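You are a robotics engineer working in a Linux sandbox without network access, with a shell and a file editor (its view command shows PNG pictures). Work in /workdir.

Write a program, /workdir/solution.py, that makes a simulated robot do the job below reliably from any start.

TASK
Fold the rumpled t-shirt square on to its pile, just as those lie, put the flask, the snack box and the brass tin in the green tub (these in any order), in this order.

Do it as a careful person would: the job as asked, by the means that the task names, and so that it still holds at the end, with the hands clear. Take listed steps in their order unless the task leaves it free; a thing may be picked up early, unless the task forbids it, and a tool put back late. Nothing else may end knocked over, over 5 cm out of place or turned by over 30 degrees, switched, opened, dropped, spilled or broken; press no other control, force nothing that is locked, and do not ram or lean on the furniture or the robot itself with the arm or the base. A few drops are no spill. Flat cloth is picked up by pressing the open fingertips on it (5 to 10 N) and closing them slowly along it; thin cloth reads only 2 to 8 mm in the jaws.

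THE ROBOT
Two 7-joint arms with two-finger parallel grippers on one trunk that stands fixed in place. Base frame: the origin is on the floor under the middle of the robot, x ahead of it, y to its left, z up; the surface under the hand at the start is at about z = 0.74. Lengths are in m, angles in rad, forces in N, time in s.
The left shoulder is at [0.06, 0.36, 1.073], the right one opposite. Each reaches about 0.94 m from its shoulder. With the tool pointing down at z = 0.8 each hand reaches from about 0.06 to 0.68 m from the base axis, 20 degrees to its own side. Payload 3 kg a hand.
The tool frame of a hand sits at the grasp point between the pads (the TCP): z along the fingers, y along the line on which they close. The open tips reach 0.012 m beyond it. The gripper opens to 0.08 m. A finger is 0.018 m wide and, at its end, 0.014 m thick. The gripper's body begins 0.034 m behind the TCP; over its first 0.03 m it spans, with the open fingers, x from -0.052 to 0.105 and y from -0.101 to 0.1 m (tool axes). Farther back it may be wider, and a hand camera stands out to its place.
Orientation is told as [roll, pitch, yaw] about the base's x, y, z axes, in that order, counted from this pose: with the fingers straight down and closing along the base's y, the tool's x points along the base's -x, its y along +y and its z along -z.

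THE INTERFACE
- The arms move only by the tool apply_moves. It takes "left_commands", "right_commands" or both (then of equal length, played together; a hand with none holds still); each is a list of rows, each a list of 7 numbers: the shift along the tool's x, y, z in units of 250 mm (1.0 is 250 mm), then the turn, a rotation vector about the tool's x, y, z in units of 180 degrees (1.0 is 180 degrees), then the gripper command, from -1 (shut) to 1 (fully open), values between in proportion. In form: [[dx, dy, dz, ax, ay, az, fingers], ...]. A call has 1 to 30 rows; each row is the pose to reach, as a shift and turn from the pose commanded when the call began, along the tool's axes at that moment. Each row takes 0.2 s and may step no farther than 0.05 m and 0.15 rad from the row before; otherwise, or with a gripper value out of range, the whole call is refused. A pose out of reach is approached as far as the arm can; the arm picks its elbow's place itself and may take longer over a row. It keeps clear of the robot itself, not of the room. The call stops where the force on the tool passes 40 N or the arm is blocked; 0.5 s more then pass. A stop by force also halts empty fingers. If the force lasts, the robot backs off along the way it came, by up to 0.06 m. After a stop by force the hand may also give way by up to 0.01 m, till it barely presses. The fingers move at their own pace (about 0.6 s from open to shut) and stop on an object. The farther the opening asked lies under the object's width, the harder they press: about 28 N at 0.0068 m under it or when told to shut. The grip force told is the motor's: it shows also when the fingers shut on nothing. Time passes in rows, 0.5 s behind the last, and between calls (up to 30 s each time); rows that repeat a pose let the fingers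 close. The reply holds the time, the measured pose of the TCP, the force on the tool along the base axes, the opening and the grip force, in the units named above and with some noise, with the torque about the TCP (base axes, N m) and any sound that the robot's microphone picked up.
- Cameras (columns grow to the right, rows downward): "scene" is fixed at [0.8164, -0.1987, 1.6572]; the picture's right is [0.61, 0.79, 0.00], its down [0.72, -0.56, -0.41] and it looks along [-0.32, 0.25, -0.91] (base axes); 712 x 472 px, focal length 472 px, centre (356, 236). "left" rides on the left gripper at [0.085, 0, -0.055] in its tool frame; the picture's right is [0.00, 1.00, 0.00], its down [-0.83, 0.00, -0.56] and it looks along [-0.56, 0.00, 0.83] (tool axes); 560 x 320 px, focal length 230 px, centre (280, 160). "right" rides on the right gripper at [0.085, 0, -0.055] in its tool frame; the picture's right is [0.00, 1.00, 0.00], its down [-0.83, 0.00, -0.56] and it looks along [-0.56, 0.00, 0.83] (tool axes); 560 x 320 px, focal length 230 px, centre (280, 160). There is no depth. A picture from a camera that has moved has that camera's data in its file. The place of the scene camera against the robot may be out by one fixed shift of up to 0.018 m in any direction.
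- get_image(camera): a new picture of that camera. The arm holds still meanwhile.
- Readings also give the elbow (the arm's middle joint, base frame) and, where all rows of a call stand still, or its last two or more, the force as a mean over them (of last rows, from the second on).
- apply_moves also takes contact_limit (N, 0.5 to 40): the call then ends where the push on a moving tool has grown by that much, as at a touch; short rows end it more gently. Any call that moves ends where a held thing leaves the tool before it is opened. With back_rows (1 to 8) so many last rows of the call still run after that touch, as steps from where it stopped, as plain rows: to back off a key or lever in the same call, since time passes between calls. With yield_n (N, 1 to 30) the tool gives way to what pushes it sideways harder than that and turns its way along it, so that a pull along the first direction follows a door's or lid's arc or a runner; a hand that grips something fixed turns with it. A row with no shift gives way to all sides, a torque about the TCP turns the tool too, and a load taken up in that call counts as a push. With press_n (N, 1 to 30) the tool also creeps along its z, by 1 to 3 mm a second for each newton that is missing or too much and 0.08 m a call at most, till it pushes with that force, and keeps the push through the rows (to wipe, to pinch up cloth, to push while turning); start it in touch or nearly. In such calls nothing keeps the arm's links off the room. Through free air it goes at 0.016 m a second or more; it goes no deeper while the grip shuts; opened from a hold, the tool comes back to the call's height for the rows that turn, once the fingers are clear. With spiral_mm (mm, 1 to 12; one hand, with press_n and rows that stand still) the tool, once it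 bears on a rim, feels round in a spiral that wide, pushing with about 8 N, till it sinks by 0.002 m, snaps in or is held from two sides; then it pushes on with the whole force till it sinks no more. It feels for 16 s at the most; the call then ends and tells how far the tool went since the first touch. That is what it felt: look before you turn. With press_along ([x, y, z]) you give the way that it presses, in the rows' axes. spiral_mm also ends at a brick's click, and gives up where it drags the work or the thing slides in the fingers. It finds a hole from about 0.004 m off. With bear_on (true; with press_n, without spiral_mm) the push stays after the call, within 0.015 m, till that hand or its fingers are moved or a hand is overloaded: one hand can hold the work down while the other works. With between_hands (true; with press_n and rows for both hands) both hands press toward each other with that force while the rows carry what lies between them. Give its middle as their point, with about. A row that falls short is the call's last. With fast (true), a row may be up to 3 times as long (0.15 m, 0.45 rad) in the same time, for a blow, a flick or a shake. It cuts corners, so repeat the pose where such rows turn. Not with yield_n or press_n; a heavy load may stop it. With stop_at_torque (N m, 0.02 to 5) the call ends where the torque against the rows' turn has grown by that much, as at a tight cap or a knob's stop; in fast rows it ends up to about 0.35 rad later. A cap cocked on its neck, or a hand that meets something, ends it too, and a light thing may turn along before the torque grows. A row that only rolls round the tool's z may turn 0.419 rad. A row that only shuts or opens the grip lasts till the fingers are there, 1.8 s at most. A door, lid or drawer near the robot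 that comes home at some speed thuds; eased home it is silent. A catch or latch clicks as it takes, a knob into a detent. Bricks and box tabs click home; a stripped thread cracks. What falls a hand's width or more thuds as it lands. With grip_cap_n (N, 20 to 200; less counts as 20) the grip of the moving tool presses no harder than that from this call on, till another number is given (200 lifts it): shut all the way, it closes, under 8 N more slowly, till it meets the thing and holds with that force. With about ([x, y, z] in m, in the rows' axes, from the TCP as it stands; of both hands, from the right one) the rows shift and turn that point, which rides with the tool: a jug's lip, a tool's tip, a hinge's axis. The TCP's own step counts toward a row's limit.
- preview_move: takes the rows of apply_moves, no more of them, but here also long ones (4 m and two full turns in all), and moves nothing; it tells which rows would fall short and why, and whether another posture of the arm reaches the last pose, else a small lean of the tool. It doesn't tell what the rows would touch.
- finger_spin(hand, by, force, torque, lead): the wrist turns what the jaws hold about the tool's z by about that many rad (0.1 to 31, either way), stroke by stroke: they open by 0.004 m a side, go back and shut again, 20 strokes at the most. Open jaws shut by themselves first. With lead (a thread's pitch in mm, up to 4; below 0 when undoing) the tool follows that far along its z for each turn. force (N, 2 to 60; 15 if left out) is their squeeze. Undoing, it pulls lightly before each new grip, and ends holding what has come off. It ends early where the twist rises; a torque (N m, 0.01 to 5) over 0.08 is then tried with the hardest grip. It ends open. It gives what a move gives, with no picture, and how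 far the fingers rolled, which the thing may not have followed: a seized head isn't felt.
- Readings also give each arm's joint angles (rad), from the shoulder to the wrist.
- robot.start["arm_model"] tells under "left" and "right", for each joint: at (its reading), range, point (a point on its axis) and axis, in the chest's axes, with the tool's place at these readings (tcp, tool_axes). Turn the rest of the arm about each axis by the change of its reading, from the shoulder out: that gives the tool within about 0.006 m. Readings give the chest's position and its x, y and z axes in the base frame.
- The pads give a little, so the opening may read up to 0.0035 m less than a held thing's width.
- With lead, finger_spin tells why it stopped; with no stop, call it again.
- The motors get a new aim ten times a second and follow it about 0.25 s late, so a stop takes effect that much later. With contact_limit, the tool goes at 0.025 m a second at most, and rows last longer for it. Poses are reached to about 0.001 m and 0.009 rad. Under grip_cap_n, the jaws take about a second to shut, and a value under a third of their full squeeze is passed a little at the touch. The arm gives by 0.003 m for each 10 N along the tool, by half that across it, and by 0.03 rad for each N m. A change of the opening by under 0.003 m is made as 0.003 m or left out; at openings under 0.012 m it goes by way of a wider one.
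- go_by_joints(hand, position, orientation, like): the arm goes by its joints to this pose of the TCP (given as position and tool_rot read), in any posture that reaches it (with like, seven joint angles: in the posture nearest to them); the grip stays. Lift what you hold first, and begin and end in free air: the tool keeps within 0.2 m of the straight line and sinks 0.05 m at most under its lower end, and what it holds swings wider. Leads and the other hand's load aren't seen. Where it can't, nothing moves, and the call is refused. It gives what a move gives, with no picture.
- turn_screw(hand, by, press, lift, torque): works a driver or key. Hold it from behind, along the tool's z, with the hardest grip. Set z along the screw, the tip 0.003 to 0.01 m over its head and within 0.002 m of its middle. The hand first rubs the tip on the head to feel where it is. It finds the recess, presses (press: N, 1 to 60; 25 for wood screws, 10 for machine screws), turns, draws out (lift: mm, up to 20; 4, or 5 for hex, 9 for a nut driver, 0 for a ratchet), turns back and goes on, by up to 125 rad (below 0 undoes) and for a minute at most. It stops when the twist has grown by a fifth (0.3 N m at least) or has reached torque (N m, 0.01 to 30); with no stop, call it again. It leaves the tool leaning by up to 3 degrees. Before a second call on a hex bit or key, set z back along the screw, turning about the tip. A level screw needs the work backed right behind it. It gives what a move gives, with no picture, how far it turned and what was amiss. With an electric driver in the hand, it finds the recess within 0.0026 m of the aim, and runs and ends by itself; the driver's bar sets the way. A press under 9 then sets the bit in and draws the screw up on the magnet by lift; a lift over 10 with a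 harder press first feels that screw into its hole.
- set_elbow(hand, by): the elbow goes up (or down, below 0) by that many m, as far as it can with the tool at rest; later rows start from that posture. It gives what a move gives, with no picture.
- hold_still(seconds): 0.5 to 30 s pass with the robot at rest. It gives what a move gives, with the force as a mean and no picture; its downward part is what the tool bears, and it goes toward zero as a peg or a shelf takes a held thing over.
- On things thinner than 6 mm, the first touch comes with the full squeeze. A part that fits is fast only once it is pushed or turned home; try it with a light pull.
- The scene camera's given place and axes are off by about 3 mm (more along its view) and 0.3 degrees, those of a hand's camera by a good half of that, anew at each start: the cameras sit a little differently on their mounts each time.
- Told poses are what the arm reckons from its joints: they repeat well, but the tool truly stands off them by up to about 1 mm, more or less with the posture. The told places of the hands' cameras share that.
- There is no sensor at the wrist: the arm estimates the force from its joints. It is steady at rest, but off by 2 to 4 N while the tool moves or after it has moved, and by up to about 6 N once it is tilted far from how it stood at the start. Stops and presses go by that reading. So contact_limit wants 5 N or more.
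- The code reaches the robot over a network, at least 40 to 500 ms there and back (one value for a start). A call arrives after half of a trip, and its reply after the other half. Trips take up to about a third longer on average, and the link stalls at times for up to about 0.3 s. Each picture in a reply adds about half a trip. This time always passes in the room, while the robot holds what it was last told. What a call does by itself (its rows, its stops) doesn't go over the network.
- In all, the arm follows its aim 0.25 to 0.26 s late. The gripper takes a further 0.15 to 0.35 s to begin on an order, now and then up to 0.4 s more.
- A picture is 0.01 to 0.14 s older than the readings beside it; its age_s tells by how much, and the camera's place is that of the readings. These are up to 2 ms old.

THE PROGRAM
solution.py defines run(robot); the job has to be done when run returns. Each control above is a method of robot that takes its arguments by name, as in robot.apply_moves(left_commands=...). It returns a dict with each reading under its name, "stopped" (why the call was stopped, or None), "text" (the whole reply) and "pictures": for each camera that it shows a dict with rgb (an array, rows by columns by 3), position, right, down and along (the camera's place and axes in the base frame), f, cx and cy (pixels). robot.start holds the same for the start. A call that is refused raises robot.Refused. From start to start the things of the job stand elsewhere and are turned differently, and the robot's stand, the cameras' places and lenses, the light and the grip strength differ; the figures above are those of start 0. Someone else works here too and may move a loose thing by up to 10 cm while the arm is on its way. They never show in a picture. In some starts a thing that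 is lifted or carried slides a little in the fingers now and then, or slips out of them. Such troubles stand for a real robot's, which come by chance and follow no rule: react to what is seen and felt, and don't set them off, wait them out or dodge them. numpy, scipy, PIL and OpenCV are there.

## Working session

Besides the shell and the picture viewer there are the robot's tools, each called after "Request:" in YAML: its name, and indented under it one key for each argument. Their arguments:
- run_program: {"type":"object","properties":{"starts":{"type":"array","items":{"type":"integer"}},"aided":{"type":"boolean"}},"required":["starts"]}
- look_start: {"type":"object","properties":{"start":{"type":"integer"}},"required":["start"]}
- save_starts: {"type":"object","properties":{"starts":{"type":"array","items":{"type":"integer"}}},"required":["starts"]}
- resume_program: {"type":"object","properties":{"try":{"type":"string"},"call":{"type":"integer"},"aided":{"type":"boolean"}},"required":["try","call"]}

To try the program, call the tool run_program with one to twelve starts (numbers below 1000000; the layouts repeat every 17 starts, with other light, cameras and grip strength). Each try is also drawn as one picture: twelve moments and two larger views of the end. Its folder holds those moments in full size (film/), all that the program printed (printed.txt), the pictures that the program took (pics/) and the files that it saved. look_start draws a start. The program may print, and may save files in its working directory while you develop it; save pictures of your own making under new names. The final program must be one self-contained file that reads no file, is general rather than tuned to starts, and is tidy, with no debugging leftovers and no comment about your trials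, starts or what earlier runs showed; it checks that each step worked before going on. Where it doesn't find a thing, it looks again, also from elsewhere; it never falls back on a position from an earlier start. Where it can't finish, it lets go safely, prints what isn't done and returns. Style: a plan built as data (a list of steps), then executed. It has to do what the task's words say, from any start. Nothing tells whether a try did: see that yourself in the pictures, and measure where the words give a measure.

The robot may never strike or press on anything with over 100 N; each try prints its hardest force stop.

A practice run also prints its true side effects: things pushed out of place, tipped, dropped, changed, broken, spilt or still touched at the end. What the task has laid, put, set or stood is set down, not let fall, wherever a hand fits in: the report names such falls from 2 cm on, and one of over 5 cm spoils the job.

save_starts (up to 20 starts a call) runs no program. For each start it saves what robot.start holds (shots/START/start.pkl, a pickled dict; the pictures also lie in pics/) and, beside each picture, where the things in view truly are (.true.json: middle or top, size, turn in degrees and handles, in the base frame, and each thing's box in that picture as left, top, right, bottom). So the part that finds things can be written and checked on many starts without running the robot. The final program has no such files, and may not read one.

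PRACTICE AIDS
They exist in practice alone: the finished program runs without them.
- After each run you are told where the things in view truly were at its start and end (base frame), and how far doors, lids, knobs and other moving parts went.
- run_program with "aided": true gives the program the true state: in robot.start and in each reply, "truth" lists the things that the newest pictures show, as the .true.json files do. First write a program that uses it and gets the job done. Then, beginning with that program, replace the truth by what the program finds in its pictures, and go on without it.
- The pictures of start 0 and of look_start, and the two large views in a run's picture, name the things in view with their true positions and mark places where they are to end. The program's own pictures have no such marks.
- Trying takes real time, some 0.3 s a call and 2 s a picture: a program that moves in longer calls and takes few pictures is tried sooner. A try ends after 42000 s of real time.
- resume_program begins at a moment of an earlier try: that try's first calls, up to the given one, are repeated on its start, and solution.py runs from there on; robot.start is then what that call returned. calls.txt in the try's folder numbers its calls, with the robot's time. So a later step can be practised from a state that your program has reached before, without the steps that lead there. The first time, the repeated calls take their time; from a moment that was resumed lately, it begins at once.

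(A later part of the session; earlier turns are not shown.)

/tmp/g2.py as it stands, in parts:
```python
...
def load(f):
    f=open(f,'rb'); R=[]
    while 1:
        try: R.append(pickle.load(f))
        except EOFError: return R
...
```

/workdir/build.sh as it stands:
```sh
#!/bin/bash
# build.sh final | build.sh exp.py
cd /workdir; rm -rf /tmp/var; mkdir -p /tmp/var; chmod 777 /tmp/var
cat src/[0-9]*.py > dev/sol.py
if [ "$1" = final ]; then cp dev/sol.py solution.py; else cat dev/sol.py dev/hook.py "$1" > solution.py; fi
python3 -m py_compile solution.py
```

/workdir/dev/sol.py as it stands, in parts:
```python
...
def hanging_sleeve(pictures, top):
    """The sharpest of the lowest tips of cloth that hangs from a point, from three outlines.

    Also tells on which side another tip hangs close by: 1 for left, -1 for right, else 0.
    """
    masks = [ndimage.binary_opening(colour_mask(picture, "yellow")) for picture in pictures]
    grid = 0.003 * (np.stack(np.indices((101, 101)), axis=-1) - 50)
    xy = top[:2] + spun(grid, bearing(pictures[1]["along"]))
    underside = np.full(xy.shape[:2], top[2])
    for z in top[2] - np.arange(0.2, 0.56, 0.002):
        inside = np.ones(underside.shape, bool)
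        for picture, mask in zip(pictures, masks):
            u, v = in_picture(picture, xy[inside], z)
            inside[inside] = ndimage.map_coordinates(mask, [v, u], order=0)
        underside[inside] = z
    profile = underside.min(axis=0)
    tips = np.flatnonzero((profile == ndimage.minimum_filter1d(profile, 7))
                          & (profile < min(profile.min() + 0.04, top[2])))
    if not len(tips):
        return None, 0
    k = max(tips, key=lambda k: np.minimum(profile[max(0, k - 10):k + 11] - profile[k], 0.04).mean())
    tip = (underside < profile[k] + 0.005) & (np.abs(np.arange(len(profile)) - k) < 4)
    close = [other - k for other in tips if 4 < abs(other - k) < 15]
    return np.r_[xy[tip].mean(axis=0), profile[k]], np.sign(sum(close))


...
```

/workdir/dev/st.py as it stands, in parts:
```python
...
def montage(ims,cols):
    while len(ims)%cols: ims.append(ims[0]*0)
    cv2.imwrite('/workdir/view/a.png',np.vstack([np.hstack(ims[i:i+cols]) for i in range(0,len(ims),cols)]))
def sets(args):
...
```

```bash
cd /workdir; cat src/5_cloth* src/6_plan*
```

```text
# ---------------------------------------------------------------------------------------------
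# Handling the cloth: pinch it, let it hang, and draw it down on to the table or the pile.
# ---------------------------------------------------------------------------------------------

PINCH_OPENING = 0.03
IN_FINGERS = 0.015
LAYER = 0.003
FIRM_PINCH = 0.0021
RELEASE_LEAN = 0.4
CATCH_BEARING = -1.3

# inward: the direction on the table that is to point at the other hand once the cloth hangs
# along: the hand's place then, from the middle of the line that the cloth hangs from
Grip = namedtuple("Grip", "xy inward closing layers along")
# axis: of that line; forward: the way the hands go last; upright: share of the lift that is
# straight up; track: rows of x, y, height and how far the cloth's top has lain down (-1 to 1)
Lay = namedtuple("Lay", "axis forward upright track")


class Cloth:
    """Takes up the cloth with one hand or both, and lays it down again."""

    def __init__(self, rig):
        self.rig = rig

    def carried(self, hand, xy, height, yaw, tilt):
        """Ways of the shut hand: tilted further where its reach needs that, and clear of the table."""
        tilt = tilt + self.rig.arms[hand].reach_tilt(tips_at(xy, height, yaw, tilt, 0.0))
        ways = tips_at(xy, height, yaw, tilt, 0.0)
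        ways[..., 2] = np.maximum(ways[..., 2], TABLE + 0.012 - (axes_of(ways)[..., 2, :] @ HAND_CORNERS.T).min(axis=-1))
        return ways

    def laying(self, hand, lay, along, yaw, splay):
        """The ways of a hand through a lay, and those on which it then leaves the cloth."""
        track = np.array(lay.track, float) + [*(along * unit(lay.axis)), 0, 0]
        homeward = 0.2 * unit(bearing(HOME[hand][:2] - track[-1, :2]))
        away = [track[-1] + [*(ahead * unit(lay.forward) + part * homeward), up, 0]
                for ahead, up, part in ((0.02, 0.004, 0), (0.04, 0.03, 0), (0.04, 0.06, 0), (0, 0.19, 1))]
        rows = np.vstack([track, away])
        tilt = -RELEASE_LEAN * rows[:, 3:] * unit(lay.forward) - splay * np.sign(along) * unit(lay.axis)
        tilt[-1] = 0
        ways = self.carried(hand, rows[:, :2], rows[:, 2], yaw, tilt)
        ways[len(track):, 6] = 0.02
        return ways[:len(track)], ways[len(track):]

    def options(self, hand, grip, middle, swing, lay, skews):
        """A hand's ways of coming down on a grip, lifting it with a swing, and laying it."""
        outward = lay.axis + np.pi * (grip.along < 0)
        turn = swing + wrap(outward + np.pi - grip.inward - swing)
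        share = np.r_[0, np.linspace(0, 1, 7)][:, None]
        radius = (1 - share) * length(grip.xy - middle) + share * abs(grip.along)
        xy = (1 - share) * middle + share * lay.track[0][:2] + radius * unit(outward - (1 - share[:, 0]) * swing).T
        height = np.r_[0.04, lay.track[0][2] * np.minimum(1, lay.upright + 1.2 * share[1:, 0])]
        steps = np.array([0.07, 0.022, 0.011, 0.005, 0]) + 0.002 + LAYER * (grip.layers - 1)
        leaning, options = np.minimum(1, 3 * share), []
        for skew, pitch, splay in itertools.product(skews, (0, 0.15, -0.15, 0.3, -0.3, -0.55), (0, 0.15, 0.3, 0.45)):
            for yaw in usable_yaws(hand, grip.closing + skew - QUARTER, np.pi):
                down = tips_at(grip.xy, steps, yaw, pitch * unit(yaw), PINCH_OPENING)
                turns = share[:, 0] * turn
                tilt = leaning * splay * unit(grip.inward + turns).T + (1 - leaning) * pitch * unit(yaw + turns).T
                up = self.carried(hand, xy, height, yaw + turns, tilt)
                options.append(Option([down[:1], down[1:], up, *self.laying(hand, lay, grip.along, yaw + turn, splay)],
                                      3 * abs(skew) + 2 * abs(pitch) + splay + 0.05 * abs(yaw)))
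        return options

    def plan(self, grips, lay, skews):
        """The best choice of hands and postures for the grips. A single grip is the right hand's."""
        middle = np.mean([grip.xy for grip in grips], axis=0)
        if len(grips) == 1:
            return self.rig.choose({"right": self.options("right", grips[0], middle, 0.0, lay, skews)})
        choices = [Choice({}, {}, np.inf)]
        for held in (dict(zip(HANDS, grips)), dict(zip(HANDS, grips[::-1]))):
            first = wrap(bearing(held["left"].xy - middle) - QUARTER)
            last = wrap(lay.axis - QUARTER * np.sign(held["left"].along))
            if max(abs(first), abs(last)) < 2.0:
                choices.append(self.rig.choose({hand: self.options(hand, grip, middle, last - first, lay, skews)
                                                for hand, grip in held.items()}))
        return min(choices, key=lambda choice: choice.cost)

    def best(self, candidates, skews=(0.0,)):
        """Of candidates given as cost, grips and lay: the best one's choice and lay, or two Nones."""
        least, best = np.inf, (None, None)
        for cost, grips, lay in sorted(candidates, key=lambda candidate: candidate[0]):
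            if cost < least:
                choice = self.plan(grips, lay, skews)
                if choice.cost < TOO_COSTLY and cost + choice.cost < least:
                    least, best = cost + choice.cost, (choice, lay)
        return best

    def holding(self, hands):
        return all(self.rig.width(hand) > 0.0006 for hand in hands)

    def pinch(self, choice):
        """Press the open fingertips on the cloth and shut them. Tells whether all hands hold."""
        rig = self.rig
        idle = {hand: rig.force(hand)[2] for hand in choice.legs}
        rig.play(choice, 1)
        empty = list(choice.legs)
        for attempt in range(3):
            for _ in range(4):
                lacks = {hand: 8 + 4 * attempt - abs(rig.force(hand)[2] - idle[hand]) for hand in empty}
                if all(-6 < lack < 4 for lack in lacks.values()):
                    break
                rig.move({hand: [rig.changed(hand, (0, 0, -0.00035 * lack))] for hand, lack in lacks.items()})
            rig.move({hand: [rig.changed(hand, opening=0.0)] for hand in empty})
            empty = [hand for hand in empty if rig.width(hand) < FIRM_PINCH / (1 + attempt // 2)]
            if not empty:
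                return True
            rig.move({hand: [rig.changed(hand, opening=PINCH_OPENING)] for hand in empty})
        return False

    def lift(self, choice):
        """Pinch the cloth and lift it. If that fails, let go and tell so."""
        self.rig.begin(choice)
        if self.pinch(choice) and self.rig.play(choice, 2) and self.holding(choice.legs):
            return True
        self.let_go(choice.legs)
        return False

    def lay(self, layings, pace):
        """Lay the cloth down and leave it. Tells whether it was held to the end."""
        rig = self.rig
        if not (rig.move({hand: ways for hand, (ways, _) in layings.items()}, step=pace) and self.holding(layings)):
            self.let_go(layings)
            return False
        rig.move({hand: [rig.changed(hand, opening=away[0, 6])] for hand, (_, away) in layings.items()})
        rig.move({hand: away[:-1] for hand, (_, away) in layings.items()}, step=0.02)
        rig.move({hand: away[-1:] for hand, (_, away) in layings.items()})
        return True

    def handle(self, choice, pace=0.035):
        return self.lift(choice) and self.lay({hand: legs[3:] for hand, legs in choice.legs.items()}, pace)

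    def let_go(self, hands):
        """Draw whatever is still held down toward the middle of the table, and open the hands."""
        rig = self.rig
        middle = np.mean([rig.aim[hand][:3] for hand in hands], axis=0)
        if middle[2] > TABLE + 0.13:
            shift = 0.2 * unit(bearing([0.6, 0.0] - middle[:2]))
            rig.move({hand: [self.carried(hand, rig.aim[hand][:2] + shift, np.float64(0.09), rig.aim[hand][3],
                                          rig.aim[hand][4:6].clip(-0.3, 0.3))] for hand in hands})
        rig.move({hand: [rig.changed(hand, opening=0.05)] for hand in hands})
        rig.move({hand: [rig.changed(hand, (0, 0, 0.08))] for hand in hands})

    @staticmethod
    def catching(tip, tilt, crowded=0):
        """The left hand's ways of coming up under a tip that hangs in the air.

        Where a second tip crowds it from one side, a finger first sweeps it away from that one.
        """
        steps = [(0.12, 0, -0.045), (0.01, 0, -0.04)]
        steps += [(0, 0, 0.001), (0, 0.036, 0.003), (0, 0.038, 0.017)] if crowded else [(0, 0, 0.016)]
        return np.array([way(tip[:2] - spun([back, crowded * aside], CATCH_BEARING), tip[2] + up,
                             CATCH_BEARING, tilt * unit(CATCH_BEARING), 0.042) for back, aside, up in steps])

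    def catch(self, lay):
        """With the left hand, take the sleeve that hangs lowest from the right hand."""
        rig = self.rig
        top = rig.aim["right"][:3]
        views = np.array([way(top[:2] - 0.3 * unit(yaw), top[2] - 0.43, yaw, 1.2 * unit(yaw))
                          for yaw in CATCH_BEARING + np.array([-0.5, 0, 0.5])])
        views[:, :3] -= axes_of(views) @ CAMERA_ON_TOOL
        laying = self.laying("left", lay, 0.22, CATCH_BEARING, 0.15)
        choice = rig.choose({"left": [Option([views, self.catching(top - [0, 0, 0.44], tilt), *laying], 8 * (1.9 - tilt))
                                      for tilt in (1.9, 1.75, 1.6, 1.45)]})
        rig.swing_out("left", 0.0)
        rig.enter(choice)
        for _ in range(4):
            pictures = []
            for view in views:
                rig.move({"left": [view]})
                pictures.append(rig.picture("left"))
            tip, crowded = hanging_sleeve(pictures, top)
            if tip is None:
                return False
            ways = self.catching(tip, length(choice.legs["left"][1][0, 4:6]), crowded)
            if rig.move({"left": ways[:2]}) and rig.move({"left": ways[2:]}, step=0.014):
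                rig.move({"left": [rig.changed("left", opening=0.0)]})
                if rig.width("left") > 0.001:
                    return True
            rig.move({"left": ways[[-1, 1, 0]]})
        return False


# ---------------------------------------------------------------------------------------------
# Spreading and folding the shirt.
# ---------------------------------------------------------------------------------------------

HANG = np.array([0.56, -0.12, 0.72])
HAND_RANGE = (0.28, 0.92)
SKEWS = (0.0, 0.4, -0.4, 0.8, -0.8)
FLAT_ENOUGH, DOUBLED_ENOUGH, FRONT_SHOWS = 0.86, 0.89, 0.022


class Shirt:
    """The shirt: what it looks like now, and the moves that take it a stage on."""

    def __init__(self, rig, bench):
        self.rig, self.bench, self.cloth = rig, bench, Cloth(rig)
        self.sight = None

    def take_in(self, pictures):
        shadows = []
        for name, picture in itertools.product(("pile", "brass tin"), pictures):
            box, top = self.rig.obstacles[name]
            eye, rim = np.array(picture["position"]), box.rim(0.016)
            raised = eye[:2] + (rim - eye[:2]) * (eye[2] - TABLE) / (eye[2] - top)
            shadows.append(cv2.convexHull(np.vstack([rim, raised]).astype(np.float32))[:, 0])
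        self.sight = Sight(pictures, self.bench.low + 0.005, self.bench.high, shadows)
        if self.sight.area > 0.005:
            self.bench.shirt = self.sight.extent()
        return self.sight.whole

    def find(self):
        if not self.take_in(self.bench.overview):
            self.search()

    def search(self):
        if not self.take_in(self.bench.look_over()):
            self.take_in(self.bench.look_over(-0.12) + self.bench.look_over(0.12))
        if self.sight.area < 0.005:
            raise Trouble("the shirt is not to be seen")

    def look(self):
        centre, _, sides = self.bench.shirt
        for offsets, height in (([0.0], np.clip(1.45 * max(sides), 0.35, 0.44)), ([-0.14, 0.14], 0.5)):
            if self.take_in(self.rig.look_down(centre + np.outer(offsets, [1, 0]), height)):
                return
        self.search()

    def face_up(self, lie, z=TABLE + 0.003):
        """The lie, set right by the collar, if the collar's front shows; else None."""
        picture, = self.rig.look_down([lie.place([0, 0.03])], z - TABLE + 0.3)
        contrast, neck = find_collar(picture, lie, z)
        return lie._replace(neck=neck) if contrast > FRONT_SHOWS else None

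    def prepare(self, candidates, skews=(0.0,)):
        """The best of the candidates. The shirt is looked for next where that one lays it."""
        choice, lay = self.cloth.best(candidates, skews)
        if choice:
            self.bench.shirt = Box(np.mean([lay.track[1][:2], lay.track[-1][:2]], axis=0), 0.0, (0.3, 0.3))
        return choice, lay

    def along_table(self, forward, drop):
        """The lay, toward the robot or away from it, of cloth that hangs by `drop`."""
        near, back = self.bench.low[0], -np.cos(forward)
        end = max(0.41, near + 0.045) if back > 0 else max(0.79, near + 0.42)
        start = np.clip(end + back * (drop + 0.11), *HAND_RANGE)
        return Lay(QUARTER, forward, 0.4, [(x, -0.02, height, laid) for x, height, laid in (
            (np.clip(start, 0.5, 0.66), drop + 0.04, 0), (start, drop + 0.03, 0),
            (end + back * 0.1, 0.08, 0.3), (end, 0.012, 1))])

    def hang_and_spread(self):
        """Hang the shirt by a sleeve, take the other one too, and lay out what hangs between."""
        lay = self.along_table(np.pi, 0.33)
        up = lay._replace(upright=0.5, track=[(*(HANG + [0, 0.22, 0]), 0)] + lay.track)
        grips = [Grip(self.sight.foothold(tip, direction), direction + np.pi, direction, 1.5, -0.22)
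                 for tip, direction in self.sight.cuffs()[:2] + self.sight.tips()]
        choice, _ = self.prepare([(9 * rank, [grip], up) for rank, grip in enumerate(grips)], SKEWS)
        if not choice:
            raise Trouble("no corner of the shirt is in reach")
        if self.cloth.lift(choice):
            hands = HANDS if self.cloth.catch(lay) else ("right",)
            span = np.clip(length(self.rig.aim["left"][:3] - self.rig.aim["right"][:3]) - 0.01, 0.2, 0.5)
            if "left" not in hands:
                self.rig.go_home(["left"])
            self.cloth.lay({hand: self.cloth.laying(hand, lay, SIDE[hand] * span / 2, self.rig.aim[hand][3], 0.15)
                            for hand in hands}, 0.04)

    def spread_by(self, corners, closings, drop, turn_over=None):
        """Lift the shirt by two corners and lay it out. False if the arms cannot do that."""
        ends = [self.sight.foothold(corner, closing) for corner, closing in zip(corners, closings)]
        span, axis = length(ends[0] - ends[1]) + 0.004, bearing(ends[0] - ends[1])
        body_side = np.sign((self.sight.points.mean(axis=0) - ends[0]) @ unit(axis - QUARTER))
        candidates = []
        for sense, forward in itertools.product((1, -1), (np.pi, 0.0)):
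            grips = [Grip(xy, axis + np.pi * (1 - k), closing, 1.3, sense * span * (0.5 - k))
                     for k, (xy, closing) in enumerate(zip(ends, closings))]
            if turn_over in (None, sense * body_side * np.cos(forward) > 0):
                candidates.append((abs(wrap(axis - sense * QUARTER)) + 5 * (forward == 0), grips,
                                   self.along_table(forward, drop)))
        choice, _ = self.prepare(candidates, SKEWS[:3])
        if choice:
            self.cloth.handle(choice, 0.04)
        return bool(choice)

    def spread_by_hem(self, corners, turn_over=None):
        return self.spread_by(corners, [bearing(corners[0] - corners[1]) + QUARTER] * 2, LENGTH - 0.01, turn_over)

    def spread_by_sleeves(self):
        """After a lay by a sleeve and a hem corner, the other sleeve shows its cuff."""
        tips = self.sight.tips(2.2)
        for cuff in self.sight.cuffs()[:2] if tips else []:
            other = max(tips, key=lambda tip: length(tip[0] - cuff[0]))
            if cuff[0][0] > other[0][0] + 0.1 and length(other[0] - cuff[0]) > 0.38:
                return self.spread_by(*zip(cuff, other), 0.33)
        return False

    def double(self, lie):
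        """Lift the flat shirt by its middle line and lay it down doubled, the collar's half on top."""
        ends = [self.sight.foothold(lie.place([side * (HALF_WIDTH - 0.011), CREASE]), lie.heading, 0.022, 6)
                for side in (1, -1)]
        span = length(ends[0] - ends[1]) + 0.003
        grips = [Grip(xy, lie.heading + side * QUARTER, lie.heading, 1, side * span / 2)
                 for side, xy in zip((1, -1), ends)]
        candidates = []
        for shift in (0.0, -0.03, 0.03, -0.055, -0.075):
            x, y = max(0.56, self.bench.low[0] + 0.2) + shift, PILE_STAND[1] + 0.25 + CREASE / 2
            track = [(x, y - short, height, laid) for short, height, laid in (
                (0.3, 0.25, 0), (0.32, 0.22, 0), (0.14, 0.06, 0.5), (0.08, 0.03, 0.8), (IN_FINGERS, 0.015, 1))]
            candidates.append((30 * abs(shift), grips, Lay(0.0, QUARTER, 1.0, track)))
        choice, _ = self.prepare(candidates)
        if choice:
            self.cloth.handle(choice, 0.03)
        return bool(choice)

    def spread_and_double(self):
        """Work on the shirt, whatever it looks like, until it lies doubled with its front up."""
        moves = ["none"]
        for _ in range(14):
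            self.look()
            if moves[-1] == "double":
                lie, match = self.sight.fit(DOUBLED)
                if match > DOUBLED_ENOUGH and self.face_up(lie):
                    return
            lie, match = self.sight.fit(FLAT)
            if match > FLAT_ENOUGH:
                hem, front = lie.place([[HALF_WIDTH, LENGTH], [-HALF_WIDTH, LENGTH]]), self.face_up(lie)
                if front and self.double(front):
                    moves.append("double")
                    continue
                done = self.spread_by_hem(hem, not front) and "turn"
            else:
                hem = self.sight.hem() if moves[-1] not in ("hem", "turn") else None
                done = hem is not None and (self.spread_by_hem(hem, False) or self.spread_by_hem(hem, True)) and "hem"
                done = done or moves[-1] == "hang" and self.spread_by_sleeves() and "sleeves"
            if not done:
                self.hang_and_spread()
            moves.append(done or "hang")
        raise Trouble("the shirt could not be spread")

    def fold_onto_pile(self):
        """Lift the doubled shirt by one side's fold line and lay it on the pile in a Z.

        The far side comes down first, the middle is laid back over it, and the side that hangs
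        from the hands goes under last.
        """
        self.look()
        lie, match = self.sight.fit(DOUBLED)
        front = self.face_up(lie)
        if match < DOUBLED_ENOUGH or not front:
            raise Trouble("the shirt no longer lies doubled")
        across = unit(lie.heading + QUARTER)
        lie = lie._replace(neck=lie.neck + across * ((front.neck - lie.neck) @ across))
        pile, top = self.rig.obstacles["pile"]
        collar, free = pile.heading, 2 * SIDE_FOLD - IN_FINGERS
        middle = lie.place([0, CREASE / 2 - 0.005])
        candidates = []
        for side in (1, -1):
            ends = [self.sight.foothold(lie.place([side * SIDE_FOLD, down]), lie.heading + QUARTER, 0.024, 6)
                    for down in (0.042, CREASE)]
            grips = [Grip(xy, lie.heading + np.pi * k, lie.heading + QUARTER, 2, (middle - xy) @ unit(lie.heading))
                     for k, xy in enumerate(ends)]
            forward = collar + side * QUARTER
            track = [(*(pile.centre - (SIDE_FOLD + past) * unit(forward)), top - TABLE + height, laid)
                     for past, height, laid in (
                         (-0.21, 0.36, 0), (-0.21, 0.35, 0), (0.09, 0.075, -0.3), (0.13, 0.06, -0.3), (0.03, 0.15, 0),
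                         (-0.005, 0.158, 0.3), (0.045 - free, 0.05, 1), (-free, 0.022, 1))]
            candidates.append((0.0, grips, Lay(collar, forward, 0.9, track)))
        choice, _ = self.prepare(candidates)
        if not choice or not self.cloth.handle(choice, 0.028):
            raise Trouble("the shirt was not laid on the pile")
        self.bench.shirt = None
        self.bench.note("pile", pile, TABLE + 0.016)


# ---------------------------------------------------------------------------------------------
# The plan.
# ---------------------------------------------------------------------------------------------

# needs: the step that has to have worked before this one is tried
Step = namedtuple("Step", "title action needs")


def make_plan(bench, shirt):
    def look_over():
        bench.survey()
        shirt.find()

    return [
        Step("look over the table", look_over, None),
        Step("make room", bench.clear_room, "look over the table"),
        Step("spread and double the shirt", shirt.spread_and_double, "make room"),
        Step("fetch the pile", bench.fetch_pile, "spread and double the shirt"),
        Step("fold the shirt on to the pile", shirt.fold_onto_pile, "fetch the pile"),
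        Step("put the pile back", bench.put_pile_back, "look over the table"),
        Step("put the tub back", bench.put_tub_back, "look over the table"),
        Step("put the snack box in the tub", lambda: bench.put_in_tub("snack box"), "look over the table"),
        Step("put the brass tin in the tub", lambda: bench.put_in_tub("brass tin"), "look over the table"),
        Step("put the flask in the tub", lambda: bench.put_in_tub("flask"), "look over the table"),
        Step("take the hands away", bench.rig.go_home, None),
    ]


def run(robot):
    rig = Rig(robot)
    bench = Bench(rig)
    done = {None}
    for step in make_plan(bench, Shirt(rig, bench)):
        try:
            if step.needs not in done:
                raise Trouble(f"'{step.needs}' has to come first")
            step.action()
            done.add(step.title)
        except (Trouble, robot.Refused) as trouble:
            print(f"Not done: {step.title} ({trouble})")
```

```bash
cd /workdir; cat dev/hook.py dev/e_full.py; cat /tmp/v5.py; ls dev runs
```

```text
# ======================= development only =======================
import pickle as _pickle, time as _time, os as _os
def LOG(*a):
    with open('log.txt','a') as f: print(*a,file=f)
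class Proxy:
    def __init__(s,robot):
        s.r=robot; s.start=robot.start; s.Refused=robot.Refused; s.n=0; s.calls=0; s.t0=_time.time(); s.truth={t['name']:t for t in robot.start.get('truth') or []}
    def __getattr__(s,name):
        def call(**kw):
            import sys
            fr=sys._getframe(1); names=[]
            while fr and len(names)<4:
                n=fr.f_code.co_name
                if n not in('move','play','picture','run','<dictcomp>','<listcomp>','<module>'): names.append(n)
                fr=fr.f_back
            s.calls+=1
            try: r=getattr(s.r,name)(**kw)
            except s.Refused as e: LOG(s.calls,'REFUSED',name,names,e); s.calls-=1; raise
            for t in r.get('truth') or []: s.truth[t['name']]=t
            if name=='get_image':
                s.n+=1; c=kw['camera']; _pickle.dump((r['pictures'][c],list(s.truth.values())),open(f'p{s.n:03d}.pkl','wb')); LOG(s.calls,f'PIC p{s.n:03d}',c,'<'.join(names[:3])); return r
            ex=[l[:90] for l in r['text'].split('\n') if not l.startswith(('left_','right_','chest','time:','stops so far')) and 'joints allow' not in l and l.strip()]
            hs=[h for h in HANDS if h+'_commands' in kw or kw.get('hand')==h]
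            LOG(s.calls,f"t={r['time']:.1f}/{_time.time()-s.t0:.0f}",'<'.join(names[:2]),'J' if name=='go_by_joints' else len(kw.get('left_commands') or kw.get('right_commands') or []),*[f"|{h[0]} {' '.join('%.3f'%v for v in r[h+'_position'])} F{' '.join('%.0f'%v for v in r[h+'_wrist_force'][:2])} {r[h+'_wrist_force'][2]:.1f} w{r[h+'_width']*1000:.1f} g{r[h+'_finger_force']:.0f}" for h in hs],*(['!!',ex] if ex or r['stopped'] else []))
            _pickle.dump({k:v for k,v in r.items() if k not in('pictures','text')},open('readings.pk','ab'))
            return r
        return call
def variant():
    for k in range(100):
        try: _os.close(_os.open(f'/tmp/var/{k}',_os.O_CREAT|_os.O_EXCL)); LOG('VARIANT',k); open(f'VARIANT_{k}','w'); return k
        except FileExistsError: pass
_begin=Rig.begin
def _logged_begin(self,choice):
    LOG('  choice %.1f'%choice.cost,{h:np.round(l[0][0][3:6],2).tolist() for h,l in choice.legs.items()}); _begin(self,choice)
Rig.begin=_logged_begin
def face_down(robot):
    t=robot.truth['yellow t-shirt']; c=np.array(t['own_corners'])[:,:2]; d=(c[0]+c[1]-c[2]-c[3]); v=c[3]-c.mean(0); return d[0]*v[1]-d[1]*v[0]>0
def tlog(robot,tag):
    t=robot.truth.get('yellow t-shirt'); LOG('##',tag,t and ' '.join('(%.3f %.3f %.3f)'%tuple(q) for q in t['own_corners']+[t['neck']]),t and t['top_z'])
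LIMIT=95*60
def _wrap(cls,name,fmt):
    f=getattr(cls,name)
    def g(*a,**k):
        r=f(*a,**k); LOG('  #',name,fmt(r,a)); return r
    setattr(cls,name,g)
_wrap(Sight,'fit',lambda r,a:('FLAT' if a[1] is FLAT else 'DBL',r[0].neck.round(3).tolist(),round(wrap(r[0].heading),2),round(r[1],3),'area %.3f'%a[0].area))
_wrap(Sight,'hem',lambda r,a:None if r is None else r.round(3).tolist())
for _n in('spread_by_hem','spread_by_sleeves','double'): _wrap(Shirt,_n,lambda r,a:r)
_wrap(Cloth,'pinch',lambda r,a:r); _wrap(Cloth,'catch',lambda r,a:r); _wrap(Cloth,'lay',lambda r,a:r)
_wrap(Bench,'see',lambda r,a:(a[1],r.centre.round(3).tolist(),round(r.heading,2)))
_fc=find_collar
def find_collar(*a,**k):
    r=_fc(*a,**k); LOG('  # collar %.3f'%r[0],np.round(r[1],3).tolist()); return r
_lt=hanging_sleeve
def hanging_sleeve(*a):
    r=_lt(*a); LOG('  # lowest',None if r[0] is None else r[0].round(3).tolist(),r[1]); return r
_look=Shirt.look
def _l(s):
    if _time.time()-s.rig.robot.t0>LIMIT and 'pile' not in s.bench.homes: raise Trouble('time limit')
    _look(s); tlog(s.rig.robot,'look down=%s'%(face_down(s.rig.robot) if s.rig.robot.truth else '?'))
Shirt.look=_l
_pinch=Cloth.pinch
def _p(s,choice):
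    if len(choice.legs)==2:
        try:
            W={h:np.vstack(l[1:]) for h,l in choice.legs.items()}
            r=s.rig.robot.r.preview_move(**{h+'_commands':s.rig.commands(h,w[-30:]) for h,w in W.items()}); s.rig.robot.calls+=1
            LOG('  # preview',' '.join(l for l in r['text'].split('\n') if not l.startswith(('left_','right_','chest','time:')))[:400])
        except s.rig.robot.Refused as e: LOG('  # preview refused',e)
    return _pinch(s,choice)
Cloth.pinch=_p
_wrap(Sight,'cuffs',lambda r,a:[q.round(3).tolist() for q,_ in r])
_mp=make_plan
def make_plan(bench,shirt):
    def w(st):
        def f():
            LOG('## STEP',st.title)
            try: st.action()
            except Trouble as e: LOG('## TROUBLE',e); raise
            except bench.rig.robot.Refused: raise
            except Exception:
                import traceback; LOG('## CRASH',traceback.format_exc()); raise Trouble('crash')
        return st._replace(action=f)
    return [w(s) for s in _mp(bench,shirt)]
_run=run
def run(robot): _run(Proxy(robot))
import sys,re; sys.path.insert(0,'/workdir/dev')
from st import *
for s in (124,122,130,119,126,128):
    d=f'/workdir/runs/020_start{s}/'; P=re.findall(r'PIC (p\d+) left catch',open(d+'log.txt').read())
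    for i in range(0,len(P),3)[:2]:
        pics=[pickle.load(open(d+p+'.pkl','rb'))[0] for p in P[i:i+3]]; t,c=hanging_sleeve(pics,np.array([.556,-.122,1.476])); print(s,t.round(3),c, pics[1]['right'][:2]@unit(CATCH_BEARING+QUARTER))
dev:
both.sh
cat.py
data.py
e_end.py
e_full.py
e_gap.py
e_heap.py
e_push.py
e_survey.py
ed.py
fake.py
fits.py
fitview.py
hems.py
hook.py
k_all.py
k_cloth.py
k_cloth_v.py
k_end.py
k_things.py
k_v.py
k_z.py
kin.py
lay.py
lg.sh
looks.py
mk.sh
old
ortho.py
pv.py
seam.py
sheet.py
sol.py
st.py
top.py
tr.py
xlib.py

runs:
002_start1
003_start1
004_start0
004_start5
004_start6
005_start22
005_start39
005_start5
005_start56
005_start73
005_start90
006_start22
006_start39
006_start5
007_start22
007_start39
007_start5
007_start56
008_start56
009_start56
010_start56
011_start0
011_start1
011_start2
011_start3
011_start4
011_start5
011_start6
011_start7
011_start8
012_start10
012_start11
012_start12
012_start13
012_start14
012_start15
012_start16
012_start9
013_start1
013_start12
013_start22
013_start3
013_start5
013_start9
014_start56
015_start56
016_start22
016_start39
016_start5
017_start0
017_start11
017_start3
017_start5
017_start7
017_start9
018_start22
018_start39
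018_start5
019_start102
019_start103
019_start104
019_start106
019_start108
019_start110
019_start112
019_start114
019_start115
019_start116
019_start117
019_start118
020_start119
020_start122
020_start124
020_start126
020_start128
020_start130
```

```bash
cd /workdir; ./build.sh dev/e_full.py; cat > /tmp/v6.py <<'E'
import sys,re; sys.path.insert(0,'/workdir/dev')
from st import *
import sol
src=open('/workdir/dev/sol.py').read()
i=src.index('def hanging_sleeve'); j=src.index('    tips = np.flatnonzero((profile')
exec(src[i:j].replace('def hanging_sleeve','def prof')+'    return profile,underside\n')
rows=[]
for s in (124,122,130,119,126,128):
    d=f'/workdir/runs/020_start{s}/'; P=re.findall(r'PIC (p\d+) left catch',open(d+'log.txt').read())
    for i in range(0,len(P),3)[:1]:
        pics=[pickle.load(open(d+p+'.pkl','rb'))[0] for p in P[i:i+3]]; p,u=prof(pics,np.array([.556,-.122,1.476])); k=p.argmin()
        print(s,k,p[k].round(3),' '.join('%d'%min(99,1000*(v-p[k])) for v in p[max(0,k-25):k+26]))
        im=np.clip((u-p[k])/0.06,0,1)*255
        rows.append(np.hstack([cv2.resize(q['rgb'][:,140:420],(200,228)) for q in pics]+[cv2.resize(np.dstack([im]*3).astype(np.uint8),(228,228),interpolation=0)]))
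from PIL import Image
Image.fromarray(np.hstack([np.vstack(rows[:3]),np.vstack(rows[3:])])).save('/workdir/view/a.png')
E
python3 /tmp/v6.py
```

```text
124 53 1.034 22 18 16 14 14 16 16 18 20 22 22 20 22 24 26 30 30 24 22 20 16 16 12 8 2 0 0 0 2 4 10 14 18 24 30 34 42 46 54 60 66 72 78 84 90 99 99 99 99 99 99
122 54 1.028 18 18 20 22 24 24 26 24 24 24 26 28 30 26 24 20 18 18 16 14 12 8 6 4 2 0 0 0 0 4 6 8 14 18 24 28 32 38 44 50 56 62 70 80 84 92 98 99 99 99 99
130 48 1.028 20 20 20 22 24 26 26 28 28 30 30 26 24 26 28 30 24 22 20 18 12 8 6 2 2 0 0 0 2 4 8 10 16 20 26 30 36 42 48 56 62 68 74 80 84 90 99 99 99 99 99
119 50 1.03 18 18 18 20 22 24 24 26 26 26 24 26 24 20 22 24 22 20 16 14 10 8 6 4 2 0 0 2 4 6 10 12 18 24 30 36 40 46 52 60 66 70 76 82 88 98 99 99 99 99 99
126 48 1.026 84 80 76 72 68 64 60 58 54 50 48 44 40 38 34 16 14 14 16 14 16 18 20 14 2 0 2 4 12 20 24 26 30 32 36 38 40 44 46 50 52 99 99 99 99 99 99 99 99 99 99
128 45 1.028 99 99 99 99 99 98 96 92 90 86 82 80 76 74 70 66 56 52 46 14 14 12 12 14 16 0 0 0 2 6 14 20 26 36 38 42 46 48 52 88 94 99 99 99 99 99 99 99 99 99 99
```

View /workdir/view/a.png

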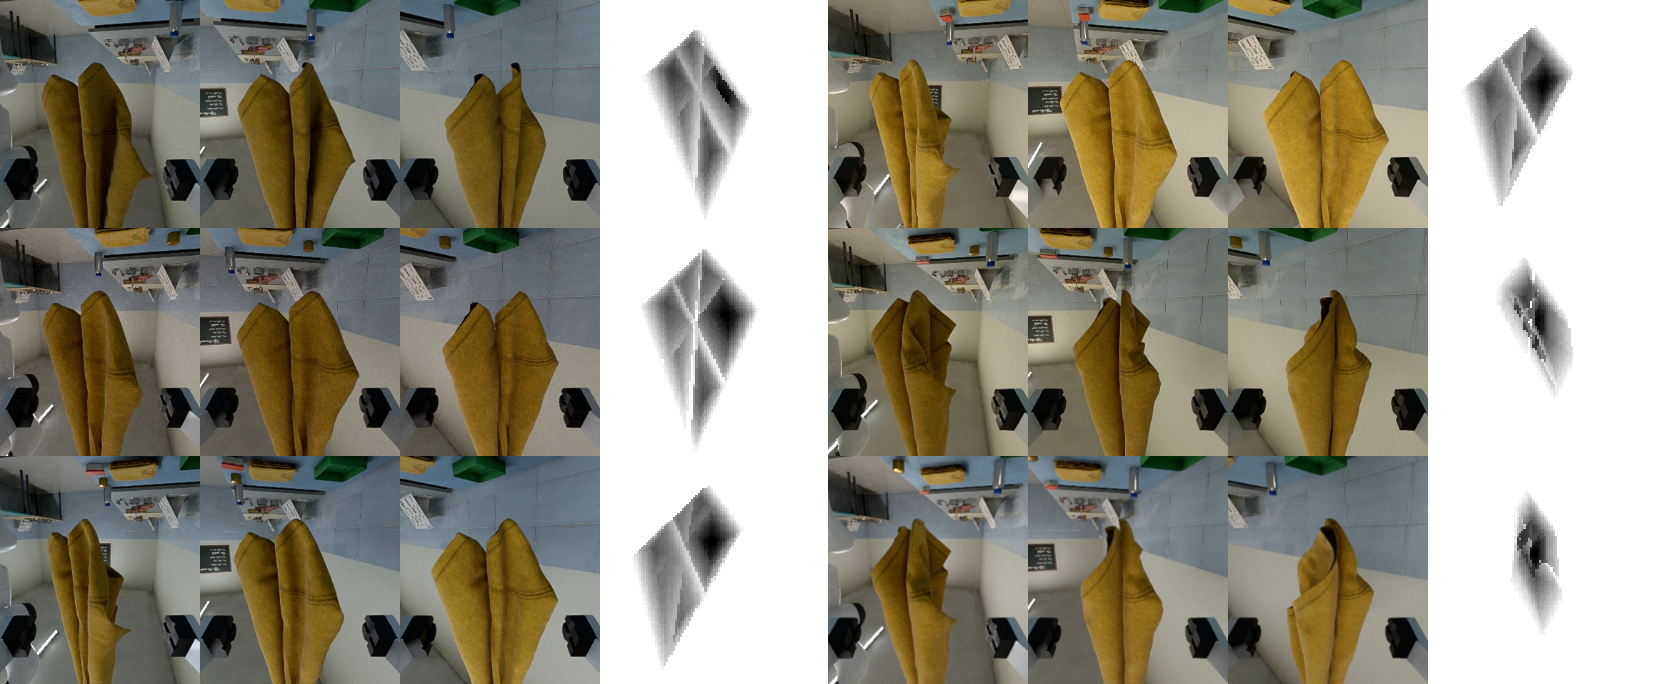

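```bash
cd /workdir; for s in 124 122 130 119; do echo == $s; grep -n -A14 "STEP put the pile back" runs/020_start$s/log.txt | cut -c1-260; done; grep -A12 "STEP fetch the pile" runs/020_start124/log.txt | cut -c1-200
```

```text
== 124
321:## STEP put the pile back
322-  choice 4.0 {'right': [1.62, 0.01, -0.25]}
323-240 t=578.2/3906 go_home<begin 6 |l 0.500 0.341 1.030 F-2 0 -0.7 w20.3 g0 |r 0.500 -0.340 1.030 F-1 1 0.5 w19.8 g0
324-241 t=583.3/3918 take_posture<enter J |r 0.500 -0.340 1.030 F-2 0 0.0 w19.8 g0
325-242 t=586.6/3925 enter<begin 12 |r 0.476 0.002 0.834 F-1 0 0.4 w80.0 g0
326-243 t=590.2/3932 slide_pile<put_pile_back 2 |r 0.476 0.002 0.763 F-1 1 1.6 w80.0 g0
327-244 t=592.6/3954 slide_pile<put_pile_back 7 |r 0.477 -0.043 0.764 F-3 2 2.9 w79.8 g0
328-245 t=595.1/4007 slide_pile<put_pile_back 21 |r 0.481 -0.186 0.765 F-2 0 -0.4 w80.0 g0 !! ['stopped in row 9 (right hand): the force on the tool passed its limit at 40 N (the reading']
329-246 t=597.0/4040 slide_pile<put_pile_back 8 |r 0.485 -0.356 0.770 F-2 1 2.1 w80.0 g0 !! ['stopped in row 6 (right hand): the force on the tool passed its limit at 49 N (the reading']
330-  choice 0.0 {'right': [1.57, -0.0, -0.43]}
331-247 t=599.3/4055 go_home<begin 7 |r 0.500 -0.339 1.031 F-2 -0 0.3 w80.0 g0
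332-248 t=600.2/4057 take_posture<enter 1 |r 0.500 -0.339 1.030 F-2 0 0.0 w80.0 g0
333-249 t=602.0/4061 enter<begin 5 |r 0.490 -0.502 1.073 F-2 1 0.1 w80.0 g0
334-250 PIC p041 right look_down<see<g
335-  choice 0.6 {'right': [3.14, 0.43, -0.0]}
== 122
322:## STEP put the pile back
323-  choice 4.0 {'right': [1.63, 0.02, -0.25]}
324-241 t=651.5/4320 go_home<begin 6 |l 0.500 0.341 1.030 F-1 -0 0.2 w20.2 g0 |r 0.499 -0.340 1.030 F1 2 -1.7 w19.6 g0
325-242 t=656.5/4331 take_posture<enter J |r 0.500 -0.340 1.030 F1 -0 -0.7 w19.6 g0
326-243 t=660.0/4339 enter<begin 12 |r 0.516 0.001 0.834 F0 1 -0.9 w80.0 g0
327-244 t=663.7/4348 slide_pile<put_pile_back 2 |r 0.516 0.001 0.763 F-0 -0 -0.6 w80.0 g0
328-245 t=666.1/4381 slide_pile<put_pile_back 7 |r 0.518 -0.044 0.764 F-1 1 1.9 w79.8 g0
329-246 t=668.5/4491 slide_pile<put_pile_back 23 |r 0.524 -0.164 0.765 F2 0 0.2 w80.0 g0 !! ['stopped in row 8 (right hand): the force on the tool passed its limit at 40 N (the reading']
330-247 t=670.6/4535 slide_pile<put_pile_back 9 |r 0.532 -0.354 0.768 F1 1 -0.5 w80.0 g0 !! ['stopped in row 6 (right hand): the force on the tool passed its limit at 81 N (the reading']
331-  choice 0.0 {'right': [1.57, -0.0, -0.43]}
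332-248 t=673.9/4561 go_home<begin 7 |r 0.500 -0.341 1.029 F-0 0 -1.1 w80.0 g0
333-249 t=675.0/4564 take_posture<enter 1 |r 0.500 -0.341 1.030 F-1 1 -0.9 w80.0 g0
334-250 t=677.9/4570 enter<begin 6 |r 0.541 -0.551 1.072 F2 1 1.2 w80.0 g0
335-251 PIC p041 right look_down<see<g
336-  choice 0.6 {'right': [3.14, 0.43, -0.0]}
== 130
322:## STEP put the pile back
323-  choice 4.0 {'right': [1.63, 0.02, -0.25]}
324-241 t=607.5/4072 go_home<begin 6 |l 0.500 0.340 1.029 F-0 2 0.1 w19.6 g0 |r 0.500 -0.340 1.030 F0 0 0.1 w19.6 g0
325-242 t=612.8/4083 take_posture<enter J |r 0.501 -0.340 1.030 F1 -0 -1.1 w19.6 g0
326-243 t=616.0/4091 enter<begin 12 |r 0.569 0.002 0.834 F0 -0 1.1 w79.8 g0
327-244 t=619.7/4098 slide_pile<put_pile_back 2 |r 0.569 0.001 0.762 F1 -2 1.4 w79.8 g0
328-245 t=622.0/4119 slide_pile<put_pile_back 7 |r 0.571 -0.043 0.764 F1 2 2.0 w79.8 g0
329-246 t=624.6/4184 slide_pile<put_pile_back 28 |r 0.574 -0.196 0.766 F2 -1 -0.1 w79.8 g0 !! ['stopped in row 10 (right hand): the force on the tool passed its limit at 40 N (the readin']
330-247 t=625.9/4238 slide_pile<put_pile_back 11 |r 0.576 -0.252 0.768 F2 0 -0.3 w79.8 g0 !! ['stopped in row 3 (right hand): the force on the tool passed its limit at 58 N (the reading']
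331-  choice 0.0 {'right': [1.57, -0.0, -0.43]}
332-248 t=628.5/4302 go_home<begin 8 |r 0.500 -0.340 1.030 F0 0 -0.7 w79.8 g0
333-249 t=629.5/4305 take_posture<enter 1 |r 0.500 -0.340 1.030 F1 -0 0.5 w79.8 g0
334-250 t=632.1/4311 enter<begin 9 |r 0.586 -0.654 1.073 F0 -0 -0.6 w79.8 g0
335-251 PIC p041 right look_down<see<g
336-  choice 2.4 {'right': [0.0, -0.43, -0.0]}
== 119
355:## STEP put the pile back
356-  choice 4.0 {'right': [1.61, 0.01, -0.25]}
357-265 t=614.9/3901 go_home<begin 6 |l 0.500 0.340 1.030 F1 -1 0.6 w20.4 g0 |r 0.500 -0.339 1.030 F1 0 0.2 w19.4 g0
358-266 t=619.4/3912 take_posture<enter J |r 0.501 -0.340 1.030 F-1 1 -0.4 w19.4 g0
359-267 t=622.4/3919 enter<begin 12 |r 0.530 -0.001 0.834 F-0 1 -0.4 w79.6 g0
360-268 t=625.9/3926 slide_pile<put_pile_back 2 |r 0.531 -0.002 0.763 F0 0 0.4 w79.6 g0
361-269 t=627.9/3948 slide_pile<put_pile_back 7 |r 0.542 -0.045 0.763 F1 2 -0.3 w79.6 g0
362-270 t=633.9/4076 slide_pile<put_pile_back 27 |r 0.665 -0.552 0.763 F-0 1 -0.3 w79.6 g0
363-271 t=635.2/4097 slide_pile<put_pile_back 3 |r 0.659 -0.528 0.834 F1 0 1.5 w79.6 g0
364-  choice 0.0 {'right': [1.57, -0.0, -0.43]}
365-272 t=638.2/4102 go_home<begin 10 |r 0.500 -0.340 1.030 F0 -1 0.6 w79.6 g0
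366-273 t=639.5/4106 take_posture<enter J |r 0.500 -0.340 1.030 F0 -0 -0.1 w79.6 g0
367-274 t=641.9/4111 enter<begin 9 |r 0.689 -0.601 1.072 F-0 -0 -0.2 w79.6 g0
368-275 PIC p045 right look_down<see<g
369-  choice 2.8 {'right': [3.14, 0.43, -0.0]}
## STEP fetch the pile
  choice 0.2 {'right': [3.14, 0.43, -0.0]}
195 t=459.5/3272 go_home<begin 10 |r 0.501 -0.340 1.029 F-1 -0 0.5 w79.7 g0
196 t=462.4/3276 take_posture<enter J |r 0.500 -0.340 1.030 F-1 1 0.7 w79.7 g0
197 t=464.5/3280 enter<begin 7 |r 0.433 -0.555 1.057 F-3 0 -0.9 w79.7 g0
198 PIC p035 right look_down<see<g
  # see ('pile', [0.491, -0.556], np.float64(0.02))
  choice 0.0 {'right': [-1.55, -0.0, 0.25]}
199 t=468.0/3287 go_home<begin 7 |r 0.500 -0.341 1.030 F-2 1 -0.1 w79.7 g0
200 t=475.6/3299 take_posture<enter J |r 0.500 -0.340 1.030 F-2 1 0.9 w79.7 g0
201 t=478.9/3303 enter<begin 12 |r 0.490 -0.687 0.833 F-2 0 0.3 w79.7 g0
202 t=482.5/3310 slide_pile<fetch_pile 2 |r 0.491 -0.687 0.763 F-3 0 2.2 w79.7 g0
203 t=484.6/3317 slide_pile<fetch_pile 7 |r 0.491 -0.642 0.763 F-2 1 1.2 w79.7 g0
```

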